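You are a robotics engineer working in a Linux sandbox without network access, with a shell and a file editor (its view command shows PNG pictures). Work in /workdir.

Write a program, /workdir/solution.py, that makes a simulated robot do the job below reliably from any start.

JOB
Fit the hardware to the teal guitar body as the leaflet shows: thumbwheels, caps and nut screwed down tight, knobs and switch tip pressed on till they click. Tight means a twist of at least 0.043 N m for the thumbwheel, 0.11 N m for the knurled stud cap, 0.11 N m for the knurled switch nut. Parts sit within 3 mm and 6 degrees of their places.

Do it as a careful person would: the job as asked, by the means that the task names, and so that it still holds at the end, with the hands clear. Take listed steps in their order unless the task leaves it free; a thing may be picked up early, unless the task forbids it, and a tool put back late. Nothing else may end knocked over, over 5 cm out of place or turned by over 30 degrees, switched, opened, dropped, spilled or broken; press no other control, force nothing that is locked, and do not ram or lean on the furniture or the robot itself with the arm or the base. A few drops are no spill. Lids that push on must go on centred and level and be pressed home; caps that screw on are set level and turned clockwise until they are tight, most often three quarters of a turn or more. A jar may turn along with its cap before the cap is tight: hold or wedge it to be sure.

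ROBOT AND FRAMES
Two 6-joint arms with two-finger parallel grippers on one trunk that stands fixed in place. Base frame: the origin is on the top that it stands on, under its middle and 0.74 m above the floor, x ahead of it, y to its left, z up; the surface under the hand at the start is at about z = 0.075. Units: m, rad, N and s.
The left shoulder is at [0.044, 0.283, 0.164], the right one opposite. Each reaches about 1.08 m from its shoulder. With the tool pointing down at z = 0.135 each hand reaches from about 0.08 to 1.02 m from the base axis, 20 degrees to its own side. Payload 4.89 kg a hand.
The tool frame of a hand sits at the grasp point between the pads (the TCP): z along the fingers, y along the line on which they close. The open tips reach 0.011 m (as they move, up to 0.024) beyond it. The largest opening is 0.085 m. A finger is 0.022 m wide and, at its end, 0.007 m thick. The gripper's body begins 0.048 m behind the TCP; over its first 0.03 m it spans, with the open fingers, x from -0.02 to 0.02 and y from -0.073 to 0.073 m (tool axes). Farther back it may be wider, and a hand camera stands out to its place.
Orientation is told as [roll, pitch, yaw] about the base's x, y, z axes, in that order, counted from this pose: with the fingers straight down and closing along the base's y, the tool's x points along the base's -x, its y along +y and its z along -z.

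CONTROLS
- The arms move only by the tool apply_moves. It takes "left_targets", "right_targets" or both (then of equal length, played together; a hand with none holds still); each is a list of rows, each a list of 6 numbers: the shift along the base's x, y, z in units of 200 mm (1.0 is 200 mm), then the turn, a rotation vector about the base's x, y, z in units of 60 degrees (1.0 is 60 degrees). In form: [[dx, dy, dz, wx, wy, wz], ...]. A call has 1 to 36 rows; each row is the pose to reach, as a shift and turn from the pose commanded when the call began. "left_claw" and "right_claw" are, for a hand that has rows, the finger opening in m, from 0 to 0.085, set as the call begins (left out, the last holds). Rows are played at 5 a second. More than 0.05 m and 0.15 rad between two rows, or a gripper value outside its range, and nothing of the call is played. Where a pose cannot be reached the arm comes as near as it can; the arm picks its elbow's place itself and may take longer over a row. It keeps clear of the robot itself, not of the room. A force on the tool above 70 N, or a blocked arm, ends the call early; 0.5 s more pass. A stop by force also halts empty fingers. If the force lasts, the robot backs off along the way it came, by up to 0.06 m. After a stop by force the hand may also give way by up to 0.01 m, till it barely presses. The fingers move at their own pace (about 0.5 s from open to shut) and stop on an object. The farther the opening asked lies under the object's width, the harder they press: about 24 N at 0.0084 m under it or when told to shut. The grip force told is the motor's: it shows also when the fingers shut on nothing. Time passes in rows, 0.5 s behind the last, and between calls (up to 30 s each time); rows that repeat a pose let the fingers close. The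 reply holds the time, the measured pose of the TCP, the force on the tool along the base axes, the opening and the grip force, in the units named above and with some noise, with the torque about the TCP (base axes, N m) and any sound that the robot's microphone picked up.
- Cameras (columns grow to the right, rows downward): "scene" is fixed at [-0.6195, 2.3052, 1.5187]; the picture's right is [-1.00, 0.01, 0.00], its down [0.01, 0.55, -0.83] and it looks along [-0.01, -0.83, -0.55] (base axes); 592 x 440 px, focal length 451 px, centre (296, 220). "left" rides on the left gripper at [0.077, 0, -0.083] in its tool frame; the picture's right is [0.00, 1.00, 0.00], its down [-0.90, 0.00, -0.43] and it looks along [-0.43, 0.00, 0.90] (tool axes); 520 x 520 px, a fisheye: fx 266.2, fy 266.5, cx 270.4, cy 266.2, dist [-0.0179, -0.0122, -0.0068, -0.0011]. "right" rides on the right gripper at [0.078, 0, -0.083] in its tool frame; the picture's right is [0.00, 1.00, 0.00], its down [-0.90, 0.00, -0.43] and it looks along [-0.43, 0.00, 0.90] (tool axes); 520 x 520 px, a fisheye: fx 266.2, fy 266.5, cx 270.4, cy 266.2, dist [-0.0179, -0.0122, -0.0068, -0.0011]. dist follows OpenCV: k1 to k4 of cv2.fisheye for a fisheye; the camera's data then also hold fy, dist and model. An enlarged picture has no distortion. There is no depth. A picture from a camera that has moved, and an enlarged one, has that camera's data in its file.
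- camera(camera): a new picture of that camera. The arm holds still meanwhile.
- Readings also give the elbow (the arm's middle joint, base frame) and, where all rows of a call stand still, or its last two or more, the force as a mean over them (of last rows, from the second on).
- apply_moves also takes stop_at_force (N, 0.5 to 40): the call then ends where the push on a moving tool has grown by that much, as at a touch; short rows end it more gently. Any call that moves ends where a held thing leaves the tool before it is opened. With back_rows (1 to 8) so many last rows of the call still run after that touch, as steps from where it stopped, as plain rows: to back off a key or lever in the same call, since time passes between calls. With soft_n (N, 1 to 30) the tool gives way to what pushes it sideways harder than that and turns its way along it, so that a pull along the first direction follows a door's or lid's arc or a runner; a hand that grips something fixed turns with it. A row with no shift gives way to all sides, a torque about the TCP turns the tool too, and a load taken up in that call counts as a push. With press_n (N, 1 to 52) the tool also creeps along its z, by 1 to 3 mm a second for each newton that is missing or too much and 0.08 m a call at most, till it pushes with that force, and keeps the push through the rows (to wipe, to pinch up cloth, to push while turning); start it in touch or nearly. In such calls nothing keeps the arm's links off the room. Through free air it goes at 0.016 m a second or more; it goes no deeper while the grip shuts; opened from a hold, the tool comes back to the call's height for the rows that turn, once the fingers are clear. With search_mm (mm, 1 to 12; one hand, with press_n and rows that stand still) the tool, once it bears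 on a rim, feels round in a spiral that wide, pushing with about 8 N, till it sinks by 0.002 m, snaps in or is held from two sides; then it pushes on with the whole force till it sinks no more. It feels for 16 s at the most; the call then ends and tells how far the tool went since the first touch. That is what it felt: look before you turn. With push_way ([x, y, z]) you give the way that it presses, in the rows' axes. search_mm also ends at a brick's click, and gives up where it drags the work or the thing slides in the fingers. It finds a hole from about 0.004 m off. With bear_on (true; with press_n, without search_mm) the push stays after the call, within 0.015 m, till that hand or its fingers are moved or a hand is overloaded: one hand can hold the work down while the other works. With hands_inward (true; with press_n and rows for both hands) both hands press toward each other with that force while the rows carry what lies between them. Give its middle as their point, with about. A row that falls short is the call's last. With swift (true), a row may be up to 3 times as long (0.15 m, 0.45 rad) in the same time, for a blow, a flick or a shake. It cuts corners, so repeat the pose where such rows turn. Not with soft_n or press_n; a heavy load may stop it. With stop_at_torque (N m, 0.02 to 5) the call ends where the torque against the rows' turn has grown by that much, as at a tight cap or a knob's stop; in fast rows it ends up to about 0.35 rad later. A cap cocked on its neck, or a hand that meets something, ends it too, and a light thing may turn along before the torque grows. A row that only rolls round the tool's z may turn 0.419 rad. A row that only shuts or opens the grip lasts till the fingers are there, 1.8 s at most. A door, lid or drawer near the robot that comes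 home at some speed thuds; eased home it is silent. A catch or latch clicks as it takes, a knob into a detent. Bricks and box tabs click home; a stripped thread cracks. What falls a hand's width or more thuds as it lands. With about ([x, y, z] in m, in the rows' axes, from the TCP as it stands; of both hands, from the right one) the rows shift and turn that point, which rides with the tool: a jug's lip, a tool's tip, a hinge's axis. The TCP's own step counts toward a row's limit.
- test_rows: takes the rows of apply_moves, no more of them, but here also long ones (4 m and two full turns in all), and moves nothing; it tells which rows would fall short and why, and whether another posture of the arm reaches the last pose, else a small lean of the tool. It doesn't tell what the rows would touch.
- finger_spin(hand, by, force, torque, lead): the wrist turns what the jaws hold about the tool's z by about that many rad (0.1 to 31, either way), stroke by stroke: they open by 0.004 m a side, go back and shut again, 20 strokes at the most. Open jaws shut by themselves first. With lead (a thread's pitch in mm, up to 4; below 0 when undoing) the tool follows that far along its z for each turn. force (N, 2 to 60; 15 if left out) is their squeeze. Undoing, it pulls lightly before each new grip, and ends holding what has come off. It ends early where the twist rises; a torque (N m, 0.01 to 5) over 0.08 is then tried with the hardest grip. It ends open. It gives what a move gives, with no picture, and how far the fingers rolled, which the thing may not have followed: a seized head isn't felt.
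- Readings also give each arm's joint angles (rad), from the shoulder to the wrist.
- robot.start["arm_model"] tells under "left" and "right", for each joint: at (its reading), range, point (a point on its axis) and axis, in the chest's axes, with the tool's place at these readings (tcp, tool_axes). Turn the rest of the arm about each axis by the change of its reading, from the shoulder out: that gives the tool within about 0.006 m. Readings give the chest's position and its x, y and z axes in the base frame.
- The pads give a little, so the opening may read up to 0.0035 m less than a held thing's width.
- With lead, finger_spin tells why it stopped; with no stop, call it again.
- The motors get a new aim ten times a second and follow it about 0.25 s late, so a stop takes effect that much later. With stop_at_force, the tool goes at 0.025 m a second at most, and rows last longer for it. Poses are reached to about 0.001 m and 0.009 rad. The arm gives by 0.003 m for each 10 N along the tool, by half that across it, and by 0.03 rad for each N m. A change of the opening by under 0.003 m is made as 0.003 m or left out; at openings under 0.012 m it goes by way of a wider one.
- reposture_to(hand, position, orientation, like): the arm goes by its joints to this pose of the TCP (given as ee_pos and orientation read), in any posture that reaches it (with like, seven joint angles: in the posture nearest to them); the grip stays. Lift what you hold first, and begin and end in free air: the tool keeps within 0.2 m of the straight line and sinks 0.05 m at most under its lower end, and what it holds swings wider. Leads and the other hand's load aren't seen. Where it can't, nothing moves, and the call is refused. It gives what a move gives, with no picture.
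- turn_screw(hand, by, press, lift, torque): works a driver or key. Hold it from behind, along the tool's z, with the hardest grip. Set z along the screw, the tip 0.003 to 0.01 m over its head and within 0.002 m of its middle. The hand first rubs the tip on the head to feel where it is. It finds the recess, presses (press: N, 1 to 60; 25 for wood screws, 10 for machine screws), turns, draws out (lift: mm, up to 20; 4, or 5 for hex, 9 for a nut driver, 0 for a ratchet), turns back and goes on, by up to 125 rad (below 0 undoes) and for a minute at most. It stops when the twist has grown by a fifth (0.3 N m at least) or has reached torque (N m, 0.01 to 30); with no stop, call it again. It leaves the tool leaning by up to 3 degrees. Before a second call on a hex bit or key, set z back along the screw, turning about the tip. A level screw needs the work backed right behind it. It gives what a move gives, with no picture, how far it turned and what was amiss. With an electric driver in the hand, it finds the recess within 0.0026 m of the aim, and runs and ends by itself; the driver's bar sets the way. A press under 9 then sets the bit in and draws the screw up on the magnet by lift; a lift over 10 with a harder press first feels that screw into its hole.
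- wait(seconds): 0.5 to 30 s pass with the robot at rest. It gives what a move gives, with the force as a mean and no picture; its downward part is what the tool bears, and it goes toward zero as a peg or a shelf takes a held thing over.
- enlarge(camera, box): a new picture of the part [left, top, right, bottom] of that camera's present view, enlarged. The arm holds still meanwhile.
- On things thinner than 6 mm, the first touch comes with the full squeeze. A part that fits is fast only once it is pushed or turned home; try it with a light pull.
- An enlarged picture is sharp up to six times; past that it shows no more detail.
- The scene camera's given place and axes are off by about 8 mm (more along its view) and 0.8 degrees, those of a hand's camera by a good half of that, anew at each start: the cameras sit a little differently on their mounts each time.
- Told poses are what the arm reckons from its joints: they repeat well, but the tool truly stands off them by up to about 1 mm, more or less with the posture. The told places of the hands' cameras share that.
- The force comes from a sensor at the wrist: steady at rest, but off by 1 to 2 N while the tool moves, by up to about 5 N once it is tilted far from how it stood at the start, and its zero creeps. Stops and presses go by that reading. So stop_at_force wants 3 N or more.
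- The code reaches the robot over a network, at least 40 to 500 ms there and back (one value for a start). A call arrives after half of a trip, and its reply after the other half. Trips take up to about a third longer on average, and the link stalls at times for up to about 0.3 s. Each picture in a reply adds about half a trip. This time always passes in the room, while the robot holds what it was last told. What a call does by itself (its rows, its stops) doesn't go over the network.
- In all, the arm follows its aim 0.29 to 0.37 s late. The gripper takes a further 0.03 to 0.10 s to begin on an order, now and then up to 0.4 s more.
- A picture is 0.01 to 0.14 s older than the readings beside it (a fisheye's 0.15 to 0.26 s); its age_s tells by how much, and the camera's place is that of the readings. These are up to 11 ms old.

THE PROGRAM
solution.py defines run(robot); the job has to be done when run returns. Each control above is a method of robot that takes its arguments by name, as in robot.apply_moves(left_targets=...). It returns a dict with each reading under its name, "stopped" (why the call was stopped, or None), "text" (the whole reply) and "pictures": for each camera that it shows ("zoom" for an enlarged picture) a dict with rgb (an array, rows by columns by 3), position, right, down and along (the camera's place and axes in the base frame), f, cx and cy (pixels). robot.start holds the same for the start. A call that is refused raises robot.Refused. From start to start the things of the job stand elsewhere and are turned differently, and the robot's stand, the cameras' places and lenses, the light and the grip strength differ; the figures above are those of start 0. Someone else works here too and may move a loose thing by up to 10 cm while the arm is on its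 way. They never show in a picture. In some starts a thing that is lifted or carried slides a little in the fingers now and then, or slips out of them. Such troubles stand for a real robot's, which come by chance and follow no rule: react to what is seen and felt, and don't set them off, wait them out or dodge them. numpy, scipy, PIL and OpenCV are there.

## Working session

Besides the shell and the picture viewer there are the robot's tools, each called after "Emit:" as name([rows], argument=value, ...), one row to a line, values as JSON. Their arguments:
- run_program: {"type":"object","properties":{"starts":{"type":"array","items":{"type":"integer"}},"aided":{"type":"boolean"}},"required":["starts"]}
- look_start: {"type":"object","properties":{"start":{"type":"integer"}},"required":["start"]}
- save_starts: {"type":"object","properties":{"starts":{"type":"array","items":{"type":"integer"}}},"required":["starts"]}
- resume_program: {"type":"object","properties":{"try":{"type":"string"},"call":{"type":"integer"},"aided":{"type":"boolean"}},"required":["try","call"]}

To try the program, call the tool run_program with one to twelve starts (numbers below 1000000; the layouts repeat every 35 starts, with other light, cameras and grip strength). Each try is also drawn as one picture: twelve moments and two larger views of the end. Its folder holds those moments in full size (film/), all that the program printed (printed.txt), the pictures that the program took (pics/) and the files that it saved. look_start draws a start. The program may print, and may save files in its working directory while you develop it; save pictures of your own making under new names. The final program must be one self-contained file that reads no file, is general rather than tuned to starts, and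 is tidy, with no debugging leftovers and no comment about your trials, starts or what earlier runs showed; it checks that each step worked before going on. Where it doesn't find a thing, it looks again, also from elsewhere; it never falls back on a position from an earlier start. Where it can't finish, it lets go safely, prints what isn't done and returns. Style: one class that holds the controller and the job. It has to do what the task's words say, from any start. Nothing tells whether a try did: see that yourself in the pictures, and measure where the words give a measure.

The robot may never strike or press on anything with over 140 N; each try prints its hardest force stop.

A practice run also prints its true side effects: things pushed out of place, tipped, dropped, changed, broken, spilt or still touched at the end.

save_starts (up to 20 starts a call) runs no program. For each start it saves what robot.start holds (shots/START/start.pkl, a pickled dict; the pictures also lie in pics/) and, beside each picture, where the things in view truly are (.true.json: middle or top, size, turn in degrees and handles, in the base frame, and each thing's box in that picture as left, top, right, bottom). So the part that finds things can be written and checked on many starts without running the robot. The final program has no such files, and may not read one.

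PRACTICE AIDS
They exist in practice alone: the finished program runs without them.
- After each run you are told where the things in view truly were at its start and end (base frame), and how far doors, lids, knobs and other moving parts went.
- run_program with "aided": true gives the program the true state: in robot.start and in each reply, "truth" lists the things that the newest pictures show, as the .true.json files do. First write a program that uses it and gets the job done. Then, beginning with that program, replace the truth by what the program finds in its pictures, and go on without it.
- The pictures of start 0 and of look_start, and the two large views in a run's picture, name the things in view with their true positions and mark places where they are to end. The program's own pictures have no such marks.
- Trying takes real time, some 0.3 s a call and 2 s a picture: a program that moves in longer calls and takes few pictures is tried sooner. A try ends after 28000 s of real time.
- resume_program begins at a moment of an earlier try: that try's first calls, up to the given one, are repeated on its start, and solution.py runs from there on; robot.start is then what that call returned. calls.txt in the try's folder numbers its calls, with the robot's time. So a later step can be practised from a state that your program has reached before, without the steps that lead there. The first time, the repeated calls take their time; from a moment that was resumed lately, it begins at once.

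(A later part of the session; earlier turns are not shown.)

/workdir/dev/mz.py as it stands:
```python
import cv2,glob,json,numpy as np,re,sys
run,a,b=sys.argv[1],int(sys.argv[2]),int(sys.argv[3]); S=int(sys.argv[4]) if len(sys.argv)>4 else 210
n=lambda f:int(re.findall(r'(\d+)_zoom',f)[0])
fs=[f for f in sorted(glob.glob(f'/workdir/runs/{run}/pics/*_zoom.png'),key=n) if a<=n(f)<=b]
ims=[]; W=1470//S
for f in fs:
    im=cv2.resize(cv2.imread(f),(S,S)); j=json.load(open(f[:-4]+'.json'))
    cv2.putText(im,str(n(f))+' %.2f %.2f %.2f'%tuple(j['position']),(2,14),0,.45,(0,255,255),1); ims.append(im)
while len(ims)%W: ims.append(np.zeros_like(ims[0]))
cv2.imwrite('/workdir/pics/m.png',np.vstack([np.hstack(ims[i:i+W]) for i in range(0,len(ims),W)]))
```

View /workdir/pics/m.png

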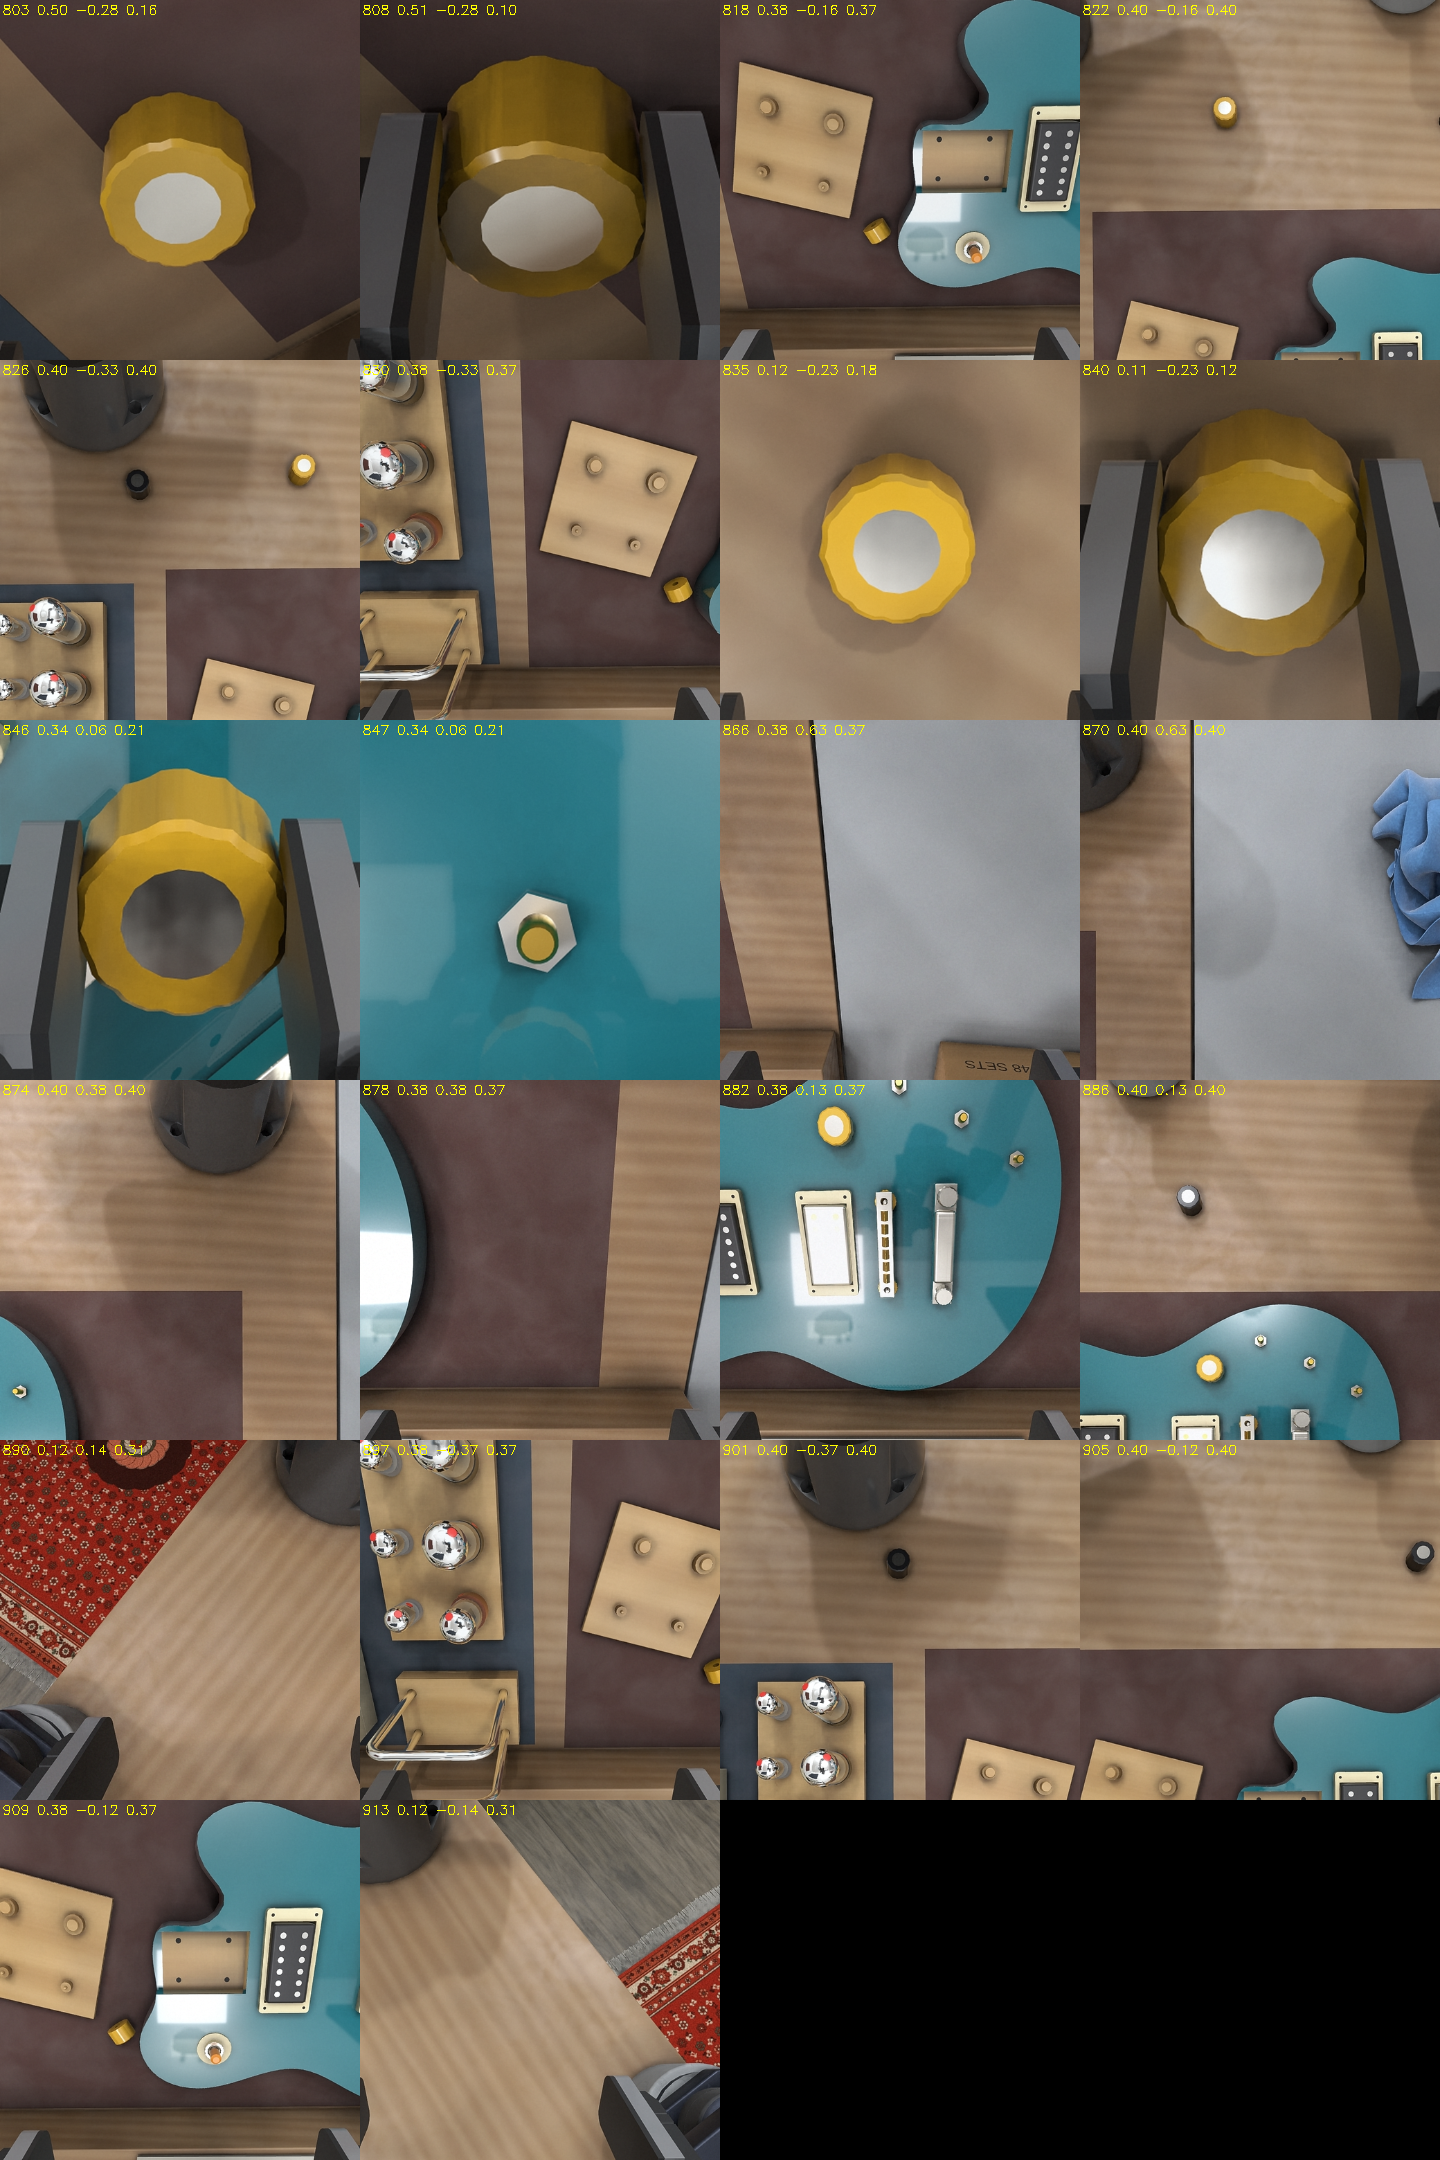

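```bash
cd /workdir && cat src/10_geometry.py src/30_vision.py
```

```text
"""Fits the hardware to the teal guitar body, in the order of the leaflet.

Everything is located by matching edge models to enlarged pictures of the hand cameras, whose
mounts are first calibrated on the finger pads. Each part is fetched, measured in the hand, set on
its place, made fast and checked before the next one is begun.
"""
import re
from collections import Counter
from functools import lru_cache
from types import SimpleNamespace

import cv2
import numpy as np
from scipy import fft
from scipy.spatial.transform import Rotation

MM = 0.001
HANDS = ("left", "right")
OTHER = {"left": "right", "right": "left"}
SIDE = {"left": 1.0, "right": -1.0}
DOWN = np.diag([-1.0, 1.0, -1.0])
UP = np.array([0.0, 0.0, 1.0])
RAISE = np.array([0.0, 0.0, 1.0, 0.0, 0.0])
FULL_OPEN = 0.085
PAD_WIDTH = 0.022
WRIST = 0.242
TUMBLE_TILT = 1.05


class Record(SimpleNamespace):
    """A set of named values that equals only itself."""
    __eq__, __ne__, __hash__ = object.__eq__, object.__ne__, object.__hash__


# ---------------------------------------------------------------------------------- geometry
# A pose is a 4 x 4 matrix. A stance is the TCP's x, y and z, the tool's yaw, and its tilt about the
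# closing line, which is positive with the camera on the upper side.

def frame(position=(0, 0, 0), axes=np.eye(3)):
    pose = np.eye(4)
    pose[:3, :3], pose[:3, 3] = axes, position
    return pose


def turn(x=0.0, y=0.0, z=0.0):
    return Rotation.from_rotvec([x, y, z]).as_matrix()


def flat(x, y, z, yaw=0.0):
    return frame((x, y, z), turn(z=yaw))


def tool_axes(yaw, tilt):
    return turn(z=yaw) @ turn(y=tilt) @ DOWN


def pose_of(stance):
    return frame(stance[:3], tool_axes(*stance[3:]))


def forward(yaw):
    """The level direction from the fingers to the camera's side."""
    return np.array([-np.cos(yaw), -np.sin(yaw), 0.0])


def wrist(stance):
    """Where the wrist stands in a stance, as the complex number x + iy."""
    return complex(*stance[:2]) + WRIST * np.sin(stance[4]) * np.exp(1j * stance[3])


def backed_off(stance, by):
    """A stance drawn back along the tool's axis, and raised a little if that is steeply tilted."""
    return stance + np.r_[by * (0.3 * abs(stance[4]) * UP - tool_axes(*stance[3:])[:, 2]), 0, 0]


def between(start, end, step):
    """Stances from start on to end, step metres and a small turn apart at most."""
    way = end - start
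    count = max(1, int(np.ceil(max(np.linalg.norm(way[:3]) / step, np.hypot(*way[3:]) / 0.13))))
    return [start + way * (k + 1) / count for k in range(count)]


def inverse(pose):
    return frame(-pose[:3, :3].T @ pose[:3, 3], pose[:3, :3].T)


def carry(pose, points):
    return np.asarray(points, float) @ pose[:3, :3].T + pose[:3, 3]


def heading(pose):
    return np.arctan2(pose[1, 0], pose[0, 0])


def wrap(angle, period=2 * np.pi):
    return (angle + period / 2) % period - period / 2


def spot(pose):
    """Where a pose stands, as the complex number x + iy."""
    return complex(pose[0, 3], pose[1, 3])


def box(xs, ys, zs):
    return np.array([(x, y, z) for x in xs for y in ys for z in zs], float)


def prism(points):
    """The upright prism that encloses points: its corners as complex numbers, and its top."""
    return cv2.convexHull(points[:, :2].astype(np.float32))[:, 0] @ [1, 1j], points[:, 2].max()


def plot(pose, shape):
    """The polygon that a shape covers in a pose."""
    return prism(carry(pose, shape.hull))[0]


def outside(corners, spots):
    """How far spots lie outside a polygon."""
    start = corners - np.asarray(spots)[..., None] + 1e-9
    end = np.roll(start, -1, axis=-1)
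    side = end - start
    share = np.clip(-(start * side.conj()).real / abs(side) ** 2, 0, 1)
    return np.where(abs(np.angle(end / start).sum(axis=-1)) > 1, 0, abs(start + share * side).min(axis=-1))


def clearance(prisms, balls, enough=0.03):
    """The room between the prisms and each set of balls (x, y, z, radius), counted up to enough."""
    spots, heights, radii = balls[..., 0] + 1j * balls[..., 1], balls[..., 2], balls[..., 3]
    room = np.full(spots.shape, enough)
    for corners, top in prisms:
        middle = corners.mean()
        near = (heights - radii < top + enough) & (abs(spots - middle) < abs(corners - middle).max() + radii + enough)
        distance = np.hypot(outside(corners, spots[near]), np.maximum(heights[near] - top, 0))
        room[near] = np.minimum(room[near], distance - radii[near])
    return room.min(axis=-1)


def tip_reach(gap):
    """How far the finger tips stand beyond the TCP at this opening."""
    return float(np.interp(gap, [0, 0.018, 0.03, 0.04, 0.05, 0.06, 0.072, 0.0852],
                           [0.0243, 0.0242, 0.0234, 0.0224, 0.0209, 0.0188, 0.0155, 0.0108]))


def gripper_blocks(gap):
    """Blocks that enclose the pads, fingers, knuckles, links and palm: their corners in the tool frame."""
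    half, tip = gap / 2 / MM, tip_reach(gap) / MM
    spans = [(11, half, half + 7, tip - 38, tip), (8, half + 6, half + 13, tip - 30, tip - 16),
             (10, half, half + 20, tip - 44, tip - 30), (15, half, half + 31, tip - 58, tip - 43),
             (20, 10, half / 2 + 46, tip - 78, tip - 58), (20, 0, 70, -95, tip - 78), (38, 0, 38, -95, -78)]
    return [box((-wide, wide), (side * inner, side * outer), (root, end)) * MM
            for wide, inner, outer, root, end in spans for side in (-1, 1)]


@lru_cache
def gripper_points(gap):
    """Points along the edges of the gripper's blocks, its camera and the box opposite, in the tool frame."""
    points = []
    for block in gripper_blocks(gap) + [box(xs, (-25, 25), (-120, -76)) * MM for xs in ((40, 106), (-57, -32))]:
        low, high = block.min(axis=0), block.max(axis=0)
        grid = box(*(np.linspace(a, b, int((b - a) / 0.014) + 2) for a, b in zip(low, high)))
        points.append(grid[((grid == low) | (grid == high)).sum(axis=1) >= 2])
    return np.vstack(points)


# ------------------------------------------------------------------------------- edge models
# An edge model is an array with one row for each sample: its place and direction. Lengths are given
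# in mm. A model that depends on the point of view is a function of the eye's place in its frame.

def line(start, end, count):
    start, end = np.array(start, float) * MM, np.array(end, float) * MM
    share = (np.arange(count)[:, None] + 0.5) / count
    along = (end - start) / np.linalg.norm(end - start)
    return np.hstack([start + share * (end - start), np.tile(along, (count, 1))])


def arc(x, y, z, radius, count, first=0.0, last=2 * np.pi):
    angle = first + (np.arange(count) + 0.5) / count * (last - first)
    c, s, zero = np.cos(angle), np.sin(angle), np.zeros(count)
    places = np.column_stack([x + radius * c, y + radius * s, z + zero]) * MM
    return np.column_stack([places, -s, c, zero])


def polygon(corners, z, spacing, trim=0.0):
    edges = []
    for a, b in zip(np.array(corners, float), np.roll(corners, -1, axis=0)):
        length = np.linalg.norm(b - a)
        cut = (b - a) * trim / length
        edges.append(line((*(a + cut), z), (*(b - cut), z), max(2, round(length / spacing))))
    return np.vstack(edges)


def rectangle(x, y, z, width, length, spacing, trim=1.5):
    corners = [(x + a * width / 2, y + b * length / 2) for a, b in ((-1, -1), (1, -1), (1, 1), (-1, 1))]
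    return polygon(corners, z, spacing, trim)


def flanks(radius, low, high, eye, count):
    """The two outlines of an upright cylinder."""
    sides = np.arctan2(eye[1], eye[0]) + np.array([-0.5, 0.5]) * np.pi
    feet = [(radius * np.cos(side), radius * np.sin(side)) for side in sides]
    return np.vstack([line((*foot, low), (*foot, high), count) for foot in feet])


def near_rim(z, radius, eye, count, half=1.4):
    middle = np.arctan2(eye[1], eye[0])
    return arc(0, 0, z, radius, count, middle - half, middle + half)


def lathed(*profile):
    """The model of a convex turned shape, from the heights and radii of its rims."""
    rims = [(profile[0][0], 0), *profile, (profile[-1][0], 0)]

    def model(eye):
        away, above, middle = np.hypot(*eye[:2]) / MM, eye[2] / MM, np.arctan2(eye[1], eye[0])
        facing = [np.arccos(np.clip(((zb - za) * ra - (ra - rb) * (above - za)) / ((zb - za) * away + 1e-9), -1, 1))
                  for (za, ra), (zb, rb) in zip(rims, rims[1:])]
        edges = [near_rim(z, radius, eye, int(1.5 * half * radius) + 2, half)
                 for (z, radius), half in zip(profile, np.maximum(facing[:-1], facing[1:])) if half > 0.3]
        for (za, ra), (zb, rb), half in zip(profile, profile[1:], facing[1:]):
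            for side in (middle - half, middle + half) if 0 < half < np.pi else ():
                c, s = np.cos(side), np.sin(side)
                edges.append(line((ra * c, ra * s, za), (rb * c, rb * s, zb), int(np.hypot(zb - za, rb - ra)) + 1))
        return np.vstack(edges)
    return model


def solid(width, length, low, high, *marks):
    """The model of a block with marks on it, without the samples that the block hides."""
    uprights = [line((a * width / 2, b * length / 2, low + 1), (a * width / 2, b * length / 2, high - 1), int(high / 4))
                for a in (-1, 1) for b in (-1, 1)]
    edges = np.vstack([*marks, *uprights, *(rectangle(0, 0, z, width, length, 2.5) for z in (low, high))])
    core = (np.array([(-width / 2, -length / 2, low), (width / 2, length / 2, high)]) + [[0.02], [-0.02]]) * MM

    def model(eye):
        shares = (core[:, None] - edges[:, :3]) / (eye - edges[:, :3] + 1e-9)
        enter, leave = shares.min(axis=0).max(axis=1), shares.max(axis=0).min(axis=1)
        return edges[(enter > leave) | (leave < 0)]
    return model


def circles(z, *radii):
    edges = np.vstack([arc(0, 0, z, radius, int(12 + 3 * radius)) for radius in radii])
    return lambda eye: edges


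def placed(model, *poses):
    """The model made of copies of a model at these poses."""
    def copy(pose, eye):
        edges = model(carry(inverse(pose), eye))
        return np.hstack([carry(pose, edges[:, :3]), edges[:, 3:] @ pose[:3, :3].T])
    return lambda eye: np.vstack([copy(pose, eye) for pose in poses])


def joined(*models):
    return lambda eye: np.vstack([model(eye) for model in models])


def at(x, y, z=0):
    return frame(np.array([x, y, z]) * MM)


def around(pose, distance):
    """A pose and its eight neighbours, distance mm apart."""
    return [pose @ at(x, y) for x in (0, -distance, distance) for y in (0, -distance, distance)]


def finger_edges(side):
    """Edges of one fully opened finger's pad, in the tool frame."""
    face, rubber, back = (side * (42.7 + depth) for depth in (0.0, 1.59, 6.63))
    root, tip = -26.8, 10.76
    return np.vstack([
        line((11, rubber, root + 2), (11, rubber, tip - 8), 16),
        line((11, back, root + 2), (11, back, tip - 8), 16),
        line((-11, face, root + 2), (-11, face, tip - 8), 16),
        line((-9, face, root), (9, face, root), 10),
        line((-4, face, tip), (4, face, tip), 10),
        line((-9.95, face, 8.89), (-9.13, face, 9.71), 4),
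        line((11, rubber + side / 2, root), (11, back - side / 2, root), 6),
        line((10.09, face + side / 2, 8.71), (10.09, back - side / 2, 8.71), 8)])


# ------------------------------------------------------------------------------------ vision
# A view is an enlarged picture with its pinhole data and its camera's pose in the base frame.

def project(view, points):
    local = carry(inverse(view.pose), points)
    return local[..., :2] / np.maximum(local[..., 2:], 1e-4) * view.f + view.centre


def sample(image, pixels):
    pixels = pixels.astype(np.float32)
    return cv2.remap(image, pixels[..., 0], pixels[..., 1], cv2.INTER_LINEAR, borderMode=cv2.BORDER_REPLICATE)


def in_picture(view, pixels):
    """Which pixels lie in the picture and are not covered by the gripper."""
    inside = ((pixels > 3) & (pixels < np.array(view.clear.shape[::-1]) - 4)).all(axis=-1)
    spots = np.where(inside[..., None], pixels, 0).astype(int)
    return inside & view.clear[spots[..., 1], spots[..., 0]]


def cover(view, points):
    """Marks what a convex solid hides in a view."""
    covered = np.zeros(view.clear.shape, np.uint8)
    cv2.fillConvexPoly(covered, cv2.convexHull(project(view, points).clip(-2e4, 2e4).astype(np.int32)), 1)
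    view.clear &= covered == 0


def trace(view, pose, edges):
    """Pixels and picture normals of a model's samples."""
    pixels = project(view, carry(pose, edges[:, :3]))
    along = project(view, carry(pose, edges[:, :3] + 1e-4 * edges[:, 3:])) - pixels
    along /= np.linalg.norm(along, axis=1, keepdims=True) + 1e-12
    return pixels, along[:, ::-1] * [-1, 1]


def nearest_edges(view, pixels, normals, reach):
    """For each sample, the offset along its normal of the likeliest edge, and its contrast."""
    steps = np.arange(-reach - 1.5, reach + 1.6, 0.5)
    probes = pixels[:, None] + steps[:, None] * normals[:, None]
    along = (normals[:, ::-1] * [-1, 1])[:, None]
    profile = sum(sample(view.image, probes + k * along) for k in (-1.5, 0, 1.5)) / 3
    slope = np.linalg.norm(profile[:, 2:] - profile[:, :-2], axis=2)
    before, here, after = slope[:, :-2], slope[:, 1:-1], slope[:, 2:]
    peaks = np.where((here >= before) & (here >= after), here, 0)
    steps = steps[2:-2]
    best = (peaks / (peaks + 8) * np.exp(-(steps / reach) ** 2)).argmax(axis=1)
    at = np.arange(len(best)), best
    bend = np.minimum(before[at] - 2 * here[at] + after[at], -1e-6)
    return steps[best] + 0.25 * np.clip((before[at] - after[at]) / bend, -2, 2), peaks[at]


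def magnification(view, pose):
    """Pixels to the metre at a pose."""
    return view.f / carry(inverse(view.pose), pose[:3, 3])[2]


def refine(views, model, pose, slack, reaches=(1.5, 1.0, 0.7, 0.5, 0.45)):
    """Moves a model onto the pictures' edges.

    slack: how far the pose may be off along (mm) and about (rad) its own axes; reaches: the search
    width of each round, in mm. Returns the pose and the share of samples that lie on an edge.
    """
    slack, change = np.array(slack, float), np.zeros(6)

    def moved(amount):
        return pose @ frame(amount[:3] * slack[:3] * MM, turn(*amount[3:] * slack[3:]))

    for reach in reaches:
        now, found = moved(change), []
        for view in views:
            edges = model(carry(inverse(now), view.pose[:3, 3]))
            pixels, normals = trace(view, now, edges)
            seen = in_picture(view, pixels)
            if seen.sum() < 4:
                continue
            edges, pixels, normals = edges[seen], pixels[seen], normals[seen]
            per_mm = MM * magnification(view, now @ frame(edges[:, :3].mean(axis=0)))
            width = max(2.0, reach * per_mm)
            offsets, contrast = nearest_edges(view, pixels, normals, width)
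            shifts = [project(view, carry(moved(change + 1e-3 * axis), edges[:, :3])) - pixels for axis in np.eye(6)]
            limits = max(0.8, width / 3), max(1.0, 0.25 * per_mm, 0.55 * reach * per_mm)
            found.append(np.column_stack([np.einsum("kni,ni->nk", shifts, normals) * 1e3, offsets, contrast,
                                          np.tile(limits, (len(edges), 1))]))
        if not found:
            return pose, 0.0
        rows, (offsets, contrast, scale, tolerance) = np.vstack(found)[:, :6], np.vstack(found)[:, 6:].T
        trust = np.where(contrast > 3, contrast / (contrast + 8), 0)
        shift = np.zeros(6)
        for power in (1, 1, 1, 2, 2, 2):
            weight = trust / (1 + ((offsets - rows @ shift) / scale) ** 2) ** power / scale ** 2
            shift = np.linalg.solve(rows.T @ (rows * weight[:, None]) + np.eye(6), rows.T @ (weight * offsets) - change)
        change += shift
        hits = (np.abs(offsets - rows @ shift) < tolerance) & (contrast > 3)
    return moved(change), float(hits.mean())


def best_fit(views, model, poses, *options):
    """Refines each of the poses and returns the one that fits best, with its share."""
    return max((refine(views, model, pose, *options) for pose in poses), key=lambda fit: fit[1])


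def edge_field(image, softness):
    """Edge directions as complex numbers of doubled angle, of length near 1 on clear edges."""
    gx, gy = (cv2.Sobel(image, cv2.CV_32F, dx, 1 - dx) / 8 for dx in (1, 0))
    xx, yy, xy = (gx * gx).sum(axis=2), (gy * gy).sum(axis=2), (gx * gy).sum(axis=2)
    return ((xx - yy + 2j * xy) / (xx + yy + softness ** 2)).astype(np.complex64)


def shifted_onto_edges(view, model, pose, reach):
    """The pose, shifted across the picture by about reach metres at most, that lays a model best on edges."""
    edges = model(carry(inverse(pose), view.pose[:3, 3]))
    scale = magnification(view, pose @ frame(edges[:, :3].mean(axis=0)))
    reach = int(reach * scale) + 1
    pixels, normals = trace(view, pose, edges)
    field = np.pad(edge_field(view.image, 6) * view.clear, 2 * reach + 1)
    height, width = view.clear.shape
    score = np.zeros((2 * reach + 1, 2 * reach + 1))
    for (u, v), (nx, ny) in zip(np.round(pixels).astype(int), normals):
        if -reach <= u < width + reach and -reach <= v < height + reach:
            patch = field[v + reach + 1:v + 3 * reach + 2, u + reach + 1:u + 3 * reach + 2]
            score += (patch * (nx - 1j * ny) ** 2).real
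    row, column = np.unravel_index(cv2.GaussianBlur(score, (0, 0), 1.0).argmax(), score.shape)
    return frame(view.pose[:3, :2] @ (np.array([column, row]) - reach) / scale) @ pose


def slid_onto_edges(view, model, pose, reach):
    """As shifted_onto_edges, but the pose keeps its height."""
    shifted = shifted_onto_edges(view, model, pose, reach)
    ray = shifted[:3, 3] - view.pose[:3, 3]
    return frame(ray * (pose[2, 3] - shifted[2, 3]) / ray[2]) @ shifted


def top_view(view, level, low, high, cell):
    """The picture as a map of a level plane, rows along y, with where it shows the plane."""
    x, y = np.meshgrid(np.arange(low[0], high[0], cell), np.arange(low[1], high[1], cell))
    points = np.dstack([x, y, np.full_like(x, level)])
    pixels = project(view, points)
    shrink = cell * view.f * view.pose[2, 2] / (level - view.pose[2, 3])
    image = cv2.GaussianBlur(view.image, (0, 0), shrink / 2.5) if shrink > 2 else view.image
    return sample(image, pixels), in_picture(view, pixels)


def footprint(view, level):
    """The corners, low and high, of the part of a level plane that a view shows."""
    corners = np.array([(u, v) for u in (0, view.clear.shape[1]) for v in (0, view.clear.shape[0])])
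    rays = np.column_stack([(corners - view.centre) / view.f, np.ones(4)]) @ view.pose[:3, :3].T
    spots = view.pose[:2, 3] + rays[:, :2] * (view.pose[2, 3] - level) / np.maximum(-rays[:, 2:], 0.7)
    return spots.min(axis=0), spots.max(axis=0)


def edge_map(views, level, cell):
    """The edge field of a level plane, pieced together from views, and the place of its first cell."""
    corners = np.array([footprint(view, level) for view in views])
    low, high, total, count = corners.min(axis=(0, 1)), corners.max(axis=(0, 1)), 0, 0
    for view in views:
        image, shown = top_view(view, level, low, high, cell)
        shown = cv2.erode(shown.astype(np.float32), None)
        total, count = total + edge_field(image, 5) * shown, count + shown
    field = total / np.maximum(count, 1)
    return cv2.GaussianBlur(field.real, (0, 0), 0.7) + 1j * cv2.GaussianBlur(field.imag, (0, 0), 0.7), low


def matches(views, edges, ground, yaws, cell, count):
    """The best places for a flat model that stands on the ground level, as (score, pose)."""
    field, low = edge_map(views, ground + edges[:, 2].mean(), cell)
    radius = int(np.abs(edges[:, :2]).max() / cell) + 2
    size = [fft.next_fast_len(length + radius) for length in field.shape]
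    spectrum = fft.fft2(field, size)
    best, best_yaw = np.full(field.shape, -1.0), np.zeros(field.shape)
    for yaw in yaws:
        spots = (edges[:, 0] + 1j * edges[:, 1]) * np.exp(1j * yaw) / cell
        stencil = np.zeros(size, np.complex64)
        np.add.at(stencil, (np.round(spots.imag).astype(int), np.round(spots.real).astype(int)),
                  -((edges[:, 3] + 1j * edges[:, 4]) * np.exp(1j * yaw)) ** 2 / len(edges))
        score = fft.ifft2(spectrum * fft.fft2(stencil).conj()).real[:field.shape[0], :field.shape[1]]
        best_yaw[score > best] = yaw
        best = np.maximum(best, score)
    found = []
    for _ in range(count):
        row, column = np.unravel_index(best.argmax(), best.shape)
        found.append((best[row, column], flat(low[0] + column * cell, low[1] + row * cell, ground,
                                              best_yaw[row, column])))
        cv2.circle(best, (int(column), int(row)), int(12 * MM / cell), -1, -1)
    return found


def colours(view, pose, points):
    """The red, green and blue at these points of a thing."""
    return sample(view.image, project(view, carry(pose, points[:, :3]))[None])[0]


def shows_teal(view, shape, pose):
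    """Whether the body's colour shows where a long part's top would be, so that no part is there."""
    if not shape.whole or shape.rest == "askew":
        return False
    framed = shape.name == "pickup ring" and shape.rest != "lying"
    face = box(np.linspace(-0.3, 0.3, 4), (-0.445, 0.445) if framed else np.linspace(-0.3, 0.3, 7), (1,))
    red, green, _ = colours(view, pose, face * (shape.width, shape.length, shape.height)).T
    return np.mean(red < 0.88 * green - 8) > 0.33


def has_its_colour(view, shape, pose):
    """Whether a match has the colours that tell its part from others of a like outline."""
    eye, height = carry(inverse(pose), view.pose[:3, 3]), shape.height / MM
    if shape.name in PICKUPS and shape.rest != "lying":
        poles = colours(view, pose, box((-9, 9), range(-25, 26, 10), (height,)) * MM)
        casing = colours(view, pose, box((0,), range(-25, 26, 5), (height,)) * MM)
        contrast = np.median(poles[:, 2]) - np.median(casing[:, 2])
        return (contrast > 0) == (shape.name == "black pickup") if shape.rest == "upright" else abs(contrast) < 35
    if shape.name in ("gold knob", "black knob"):
        top, flank, ground = (colours(view, pose, patch) for patch in (
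            arc(0, 0, 16, 9.5, 24), near_rim(9, 12.2, eye, 12, 0.9), arc(0, 0, 16, 18, 24)))
        in_sight = [top, flank] if np.hypot(*eye[:2]) > 0.27 * eye[2] else [top]
        if max(np.median(patch @ (1, 0, -1)) for patch in in_sight) > 47:
            return shape.name == "gold knob"
        warmth = [patch @ (1, 0, -1) / (patch @ (1, 0, 1) + 1) for patch in (top, ground)]
        return shape.name == "black knob" and np.percentile(abs(warmth[0] - warmth[1]), 60) > 0.075
    if shape.name == "switch tip":
        patches = arc(0, 0, 0.85 * height, 3.8, 12), near_rim(0.5 * height, 4, eye, 8, 0.9)
        return any(red - blue > max(70, 0.42 * red) and (green < 0.72 * red or red > 245)
                   for red, green, blue in (np.median(colours(view, pose, patch), axis=0) for patch in patches))
    return True


def candidates(view, shape, ground):
    """The things of this shape that seem to stand on a level, best first."""
    yaws = [0.0] if shape.round else np.radians(np.arange(0, 180, 10 if shape.length < 0.04 else 4))
    return [Record(shape=shape, pose=pose, score=score, leaning=False)
            for score, pose in matches([view], shape.plan, ground, yaws, (0.7 if shape.length < 0.04 else 1) * MM, 8)
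            if score > shape.least and has_its_colour(view, shape, pose) and not shows_teal(view, shape, pose)]


def close_fit(view, shape, pose):
    """The pose near this one in which a shape fits a close view best, and how well it fits."""
    yaws = [0] if shape.round else range(0, 360, 20) if shape.rest == "lying" else range(-6, 7, 2)
    poses = [slid_onto_edges(view, shape.edges, pose @ flat(0, along, 0, np.radians(yaw)), 7 * MM)
             for yaw in yaws for along in ((0, -0.01, 0.01) if shape.edges is pickup_edges else (0,))]
    pose, quality = best_fit([view], shape.edges, poses, level_slack(shape, 2), (1.5, 1.0, 0.7, 0.7))
    return pose, quality * has_its_colour(view, shape, pose)


def whole_fit(view, shape, pose, leaning, either_way):
    """Fits a long part's whole model near a pose, either level or leaning, and if asked, turned about as well.

    Returns the pose, the share of the model that lies on edges, and how much speaks for it.
    """
    middle, poses = frame(UP * shape.height / 2), []
    turns = ((-0.25, 0, 0.25), (-0.45, 0, 0.45), (-0.1, 0.1)) if leaning else ((0,), (0,), np.linspace(-0.2, 0.2, 9))
    for pitch, roll, yaw in box(*turns):
        lift = 0.35 * (abs(pitch) * shape.length + abs(roll) * shape.width)
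        poses += [pose @ flat(0, 0, lift, yaw + half) @ middle @ frame(axes=turn(pitch, roll)) @ inverse(middle)
                  for half in (0, np.pi)[:1 + (either_way and shape.rest not in ("upright", "flipped"))]]
    poses = [slid_onto_edges(view, shape.whole, each, 0.012) for each in poses]
    slack = (3, 3, 5, 0.15, 0.25, 0.08) if leaning else level_slack(shape, 2)
    pose, share = best_fit([view], shape.whole, poses, slack, (2.5, 2, 1.5, 1.2, 1.2))
    pixels = project(view, carry(pose, shape.whole(carry(inverse(pose), view.pose[:3, 3]))[:, :3]))
    extent = len(np.unique(pixels[in_picture(view, pixels)] // (0.8 * MM * magnification(view, pose)), axis=0))
    return pose, share, (share - 0.55) * extent


def how_it_rests(view, shapes, thing, ground):
    """Which of a fallen part's shapes a close view shows: that shape, its pose, its share, and whether it leans.

    The pose leaves out any roll, as the fingers undo that when they close.
    """
    level_pose = flat(*thing.pose[:2, 3], ground, heading(thing.pose))
    fits = [(shape, leaning, *whole_fit(view, shape, level_pose, leaning, thing.leaning or shape is not thing.shape))
            for shape in shapes for leaning in {False, thing.leaning and shape.rest != "askew"}]
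    shape, leaning, pose, share, _ = max(fits, key=lambda fit: 0.8 * fit[4] - 8 if fit[1] else fit[4])
    share *= has_its_colour(view, shape, pose) or leaning and shape.rest != "upright"
    share *= not shows_teal(view, shape, pose)
    axes = turn(z=np.arctan2(-pose[0, 1], pose[1, 1])) @ turn(x=np.arcsin(pose[2, 1]) * leaning)
    foot = carry(pose, UP * shape.height / 2) - axes @ UP * shape.height / 2
    foot[2] = max(foot[2], ground - shape.grip + 0.5 * MM) if leaning else ground
    return shape, frame(foot, axes), share, leaning


def distinct(things, wanted):
    """The likeliest of these things that do not overlap, as many of each name as are wanted."""
    def rank(thing):
        shape, margin = thing.shape, thing.score - thing.shape.least
        plainly_upright = shape.length > 0.04 and shape.rest == "upright" and margin > 0.12
        return min(int(shape.length / 0.02), 2), plainly_upright, margin

    chosen, wanted = [], Counter(wanted)
    for thing in sorted(things, key=rank, reverse=True):
        taken = (plot(other.pose, other.shape) for other in chosen)
        if wanted[thing.shape.name] > 0 and all(outside(each, spot(thing.pose)) > 0.4 * thing.shape.width
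                                                for each in taken):
            chosen.append(thing)
            wanted[thing.shape.name] -= 1
    return chosen


def shelf_front(views, beyond, middle):
    """The x of the long straight edges, on the bench and at the shelf's top, that lie beyond the body."""
    profile = 0
    for view in views:
        for level in (0, SHELF_TOP):
            image, shown = top_view(view, level, (beyond, middle - 0.65), (beyond + 0.3, middle + 0.55), MM)
            profile = profile + (edge_field(image, 5).real * cv2.erode(shown.astype(np.uint8), None)).sum(axis=0)
    return beyond + cv2.GaussianBlur(profile[None], (0, 0), 1.5).argmax() * MM


def kit_corner(views, shelf, right_of):
    """The near left corner of the bluish mat under the amplifier kit, or None where there is none."""
    low, cell, total, count = np.array([0.17, right_of - 0.5]), 4 * MM, 0, 0
    for view in views:
        image, shown = top_view(view, 0, low, (shelf, right_of), cell)
        total, count = total + shown * (image[..., 2] + 1) / (image[..., 0] + 1), count + shown
    if not np.any(count):
        return None
    blueness = total / np.maximum(count, 1)
    blue = (blueness > 1.4 * np.percentile(blueness[count > 0], 25)).astype(np.uint8)
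    _, labels, blobs, _ = cv2.connectedComponentsWithStats(cv2.morphologyEx(blue, cv2.MORPH_OPEN, np.ones((2, 2))))
    wide = blobs[:, cv2.CC_STAT_WIDTH] * cell > 0.1
    rows, columns = np.nonzero(wide[labels] & (labels > 0))
    if len(rows) == 0:
        return None
    edge = np.median([rows[columns == column].max() for column in np.unique(columns)])
    return low + cell * np.array([columns[rows <= edge].min(), edge])
```

```bash
cd /workdir && cat dev/e_plate.py; cat dev/devbase.py; cat dev/ed.py; cat dev/build.sh; python3 dev/mz.py 041_start30 255 400 240
```

```text
class Late(Exception): pass
_go=Dev.go
def go(self,*a,**k):
    if self.state['time']>self.cap: raise Late()
    return _go(self,*a,**k)
Dev.go=go; Dev.cap=400
def run(robot):
    g=Dev(robot); g.get_ready(); g.survey(); step=g.steps[10]; g.able=HANDS; g.cap=g.state['time']+260
    try:
        for k in range(4):
            try:
                g.take(g.find(step.name)); log('TOOK',k,g.holds_true(1.3*MM),mm(g.load.held[:3,3])); g.put_down()
            except Trouble as e: log('TROUBLE',k,e)
        g.carry_out(step); log('DONE')
    except Exception: log(traceback.format_exc())


import pickle, time, base64, traceback
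np.set_printoptions(precision=2,suppress=True,linewidth=200)
_log=open('log.txt','w')
def log(*a): print(*a,file=_log,flush=True)
def mm(p): return np.round(np.array(p)*1000,1)
def ps(P): return '%s r%s'%(mm(P[:3,3]),np.round(np.degrees(Rotation.from_matrix(P[:3,:3]).as_euler('xyz')),1))
def st(s): return '%s y%.2f t%.2f'%(mm(s[:3]),s[3],s[4])
_print=print
def print(*a,**k):
    if 'file' in k: return _print(*a,**k)
    log('>>>',*a); _print(*a)
    if str(a[0]).startswith('Stopping'): log(traceback.format_exc())
class Spy:
    def __init__(s,r): s.r=r; s.last=None; s.calls=0; s.tests=0; s.start=r.start; s.Refused=r.Refused; s.fails=[]
    def __getattr__(s,k):
        f=getattr(s.r,k)
        def g(**kw):
            s.calls+=1; s.last=f(**kw)
            if k=='test_rows':
                s.tests+=1
                if 'every row' not in s.last['text']: s.fails.append(s.last['text'][:260])
            return s.last
        return g
_best=best_fit; Q=[]
def best_fit(*a):
    r=_best(*a); Q.append(r); return r
class Dev(GuitarFitter):
    tag=''; count=0; saved=None; skip=()
    def __init__(self,robot):
        spy=Spy(robot)
        if self.saved:
            d=pickle.loads(base64.b64decode(self.saved)); spy.start=dict(robot.start,pictures=d['lens'],arm_model={h:dict(point=[[d['base'][h].real,d['base'][h].imag]]) for h in HANDS})
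        super().__init__(spy)
        if self.saved:
            for k in ('mount','aim','body','shelf','kit','board','working'): setattr(self,k,d[k])
            self.loose=[Record(shape=[x for x in SHAPES[k[0]] if x.rest==k[1]][0],pose=p,score=s,leaning=False) for k,p,s in d['loose']]
            for s,(a,b) in zip(self.steps,d['steps']): s.on,s.done=a,b
            spy.calls=d['calls']
    def snap(self,name):
        d={k:getattr(self,k) for k in ('mount','aim','body','shelf','kit','board','working','base')}
        d.update(lens={h:{k:v for k,v in l.items() if k!='rgb'} for h,l in self.lens.items()},loose=[((t.shape.name,t.shape.rest),t.pose,t.score) for t in self.loose],steps=[(s.on,s.done) for s in self.steps],calls=self.robot.calls)
        pickle.dump(d,open('snap_%s.pkl'%name,'wb'))
    def get_ready(self):
        if not self.saved: super().get_ready()
    def enlarge(self,hand,box):
        v=super().enlarge(hand,box); Dev.count+=1; v.n=Dev.count
        d=dict(v.__dict__); d['image']=np.round(v.image).astype(np.uint8); d['hand']=hand; d['gap']=self.gap(hand); d['tag']=self.tag; d['truth']=self.robot.last.get('truth'); d['clear']=np.packbits(v.clear)
        d['body']=self.body; d['held']=self.load.held if self.load else None
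        pickle.dump(d,open('v%03d.pkl'%Dev.count,'wb')); return v
    def say(self,hand,what=''):
        s=self.state
        extra=[l for l in s['text'].split('\n') if l and not l.startswith(('head pan','left_','right_','time','chest','left joints','right joints'))]
        log('   ',what,'c%d t%.0f'%(self.robot.calls,s['time']),mm(s[hand+'_ee_pos']),np.array(s[hand+'_orientation']).round(3).tolist(),'F',s[hand+'_wrist_force'],'Tz',s[hand+'_ft_torque'][2],'gap %.1f'%(self.gap(hand)*1000),'g%.0f'%s[hand+'_grasp_force'],'|',' '.join(extra).replace('the force on the tool changed by as much as was asked; the commanded pose now lies on the row\'s line, as far along as the tool got','force')[:400])
    def play(self,hand,stances,claw=None,**o):
        try: super().play(hand,stances,claw,**o)
        finally:
            t=self.state['text']
            if o or claw==0 or self.state['stopped'] or 'heard' in t or 'out of reach' in t: self.say(hand,'%s%s goal %s'%(o or '',' shut' if claw==0 else '',mm(stances[-1][:3])))
    def lose_load(self,since):
        self.say(self.load.hand,'LOST since %s'%np.round(since,3)); super().lose_load(since)
    def spin(self,hand,*a):
        r=super().spin(hand,*a); self.say(hand,'spin %.1f tq %.3f f%d'%(a[0],a[2],a[3])); return r
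    def calibrate(self,hand):
        self.tag='cal'; q=super().calibrate(hand); log('cal',hand,'%.2f'%q); return q
    def scan(self,hand,y):
        self.tag='scan'; return super().scan(hand,y)
    def peer(self,hand,*a):
        self.tag='peer'; r=super().peer(hand,*a); log('  peer',hand,a,'v%d'%Dev.count if r else 'NONE'); return r
    def go(self,hand,options,but=None):
        n=self.robot.tests; self.robot.fails=[]; t0=time.process_time(); o=super().go(hand,options,but)
        if len(options)>1 or not o: log('  go',hand,st(o.stances[-1])+' gap %.0f room %.1f'%(o.gap*1000,1000*self.room(hand,o.stances,o.gap,self.obstacles(but)).min()) if o else 'NONE','tests',self.robot.tests-n,'cpu %.1f'%(time.process_time()-t0),self.robot.fails[:1] or '')
        return o
    def find_body(self,views):
        r=super().find_body(views); log('body',r,ps(Q[-1][0]),'q%.2f'%Q[-1][1]); return r
    def take_stock(self,views,thorough):
        super().take_stock(views,thorough); log('stock v%d shelf'%Dev.count,self.shelf,'kit',self.kit,'board',None if self.board is None else mm(self.board[:2,3]))
        log('   ','; '.join('%s%s %s %.2f'%(t.shape.name,'' if t.shape.rest=='upright' else '/'+t.shape.rest,mm(t.pose[:3,3]).astype(int),t.score) for t in self.loose))
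    def sight(self,hand,thing):
        self.tag='sight '+thing.shape.name; b=thing.pose; del Q[:]; r=super().sight(hand,thing); log('  sight v%d'%Dev.count,thing.shape.name,thing.shape.rest+'*'*thing.leaning,r,ps(thing.pose),'d',mm((thing.pose-b)[:2,3]),'q',['%.2f'%q[1] for q in Q]); return r
    def locate(self,hand,step):
        self.tag='site '+step.name; b=self.site(step); del Q[:]; n=Dev.count+1
        try: super().locate(hand,step)
        finally: log('  site v%d'%n,ps(self.site(step)),'d',mm((self.site(step)-b)[:2,3]),'coarse',mm((Q[0][0]-b)[:2,3]),'q%.2f'%Q[0][1])
    def measure_load(self,*a):
        self.tag='held '+self.load.shape.name; h,q=super().measure_load(*a); d=inverse(self.load.held)@h; log('  held v%d'%Dev.count,mm(h[:3,3]),'d',ps(d),'q%.2f'%q); return h,q
    def gauge(self,hand,step,force=4):
        r=super().gauge(hand,step,force); log('  gauge %s %dN'%(step.name,force),'foot %.1f%s'%(r*1000,'c' if self.clicked else '')); return r
    def recentre(self,hand,step,foot):
        self.tag='recentre '+step.name; b=self.body; del Q[:]; super().recentre(hand,step,foot); log('  recentre v%d'%Dev.count,mm((self.body-b)[:2,3]),'q%.2f'%Q[-1][1])
    def put_down(self):
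        log('  put_down'); super().put_down()
    def carry_out(self,step):
        k=self.steps.index(step)
        if k in self.skip: return
        self.snap('%02d'%k if not step.done else 'f%02d'%k); log('== STEP',k,step.name,'call',self.robot.calls,'t%.0f'%self.state['time']); super().carry_out(step)
def run(robot):
    try: Dev(robot).run()
    except Exception: log(traceback.format_exc()); raise
def sub(f,a,b):
    f='/workdir/'+f; t=open(f).read(); assert t.count(a)==1,(f,t.count(a),a); open(f,'w').write(t.replace(a,b))
def span(f,a,b,new):
    f='/workdir/'+f; t=open(f).read(); i=t.index(a); j=t.index(b,i+1) if b else len(t); open(f,'w').write(t[:i]+new+t[j:])
G,P,V,C,F,J=['src/'+n for n in ('10_geometry.py','20_parts.py','30_vision.py','50_control.py','60_find.py','70_job.py')]
#!/bin/bash
# build.sh [experiment] : joins src/*.py (and the dev wrapper + experiment) into solution.py
cd /workdir
cat src/*.py > dev/sol.py
if [ -n "$1" ]; then cat dev/sol.py dev/devbase.py "$1" > solution.py; else cp dev/sol.py solution.py; fi
python3 -m py_compile solution.py
```

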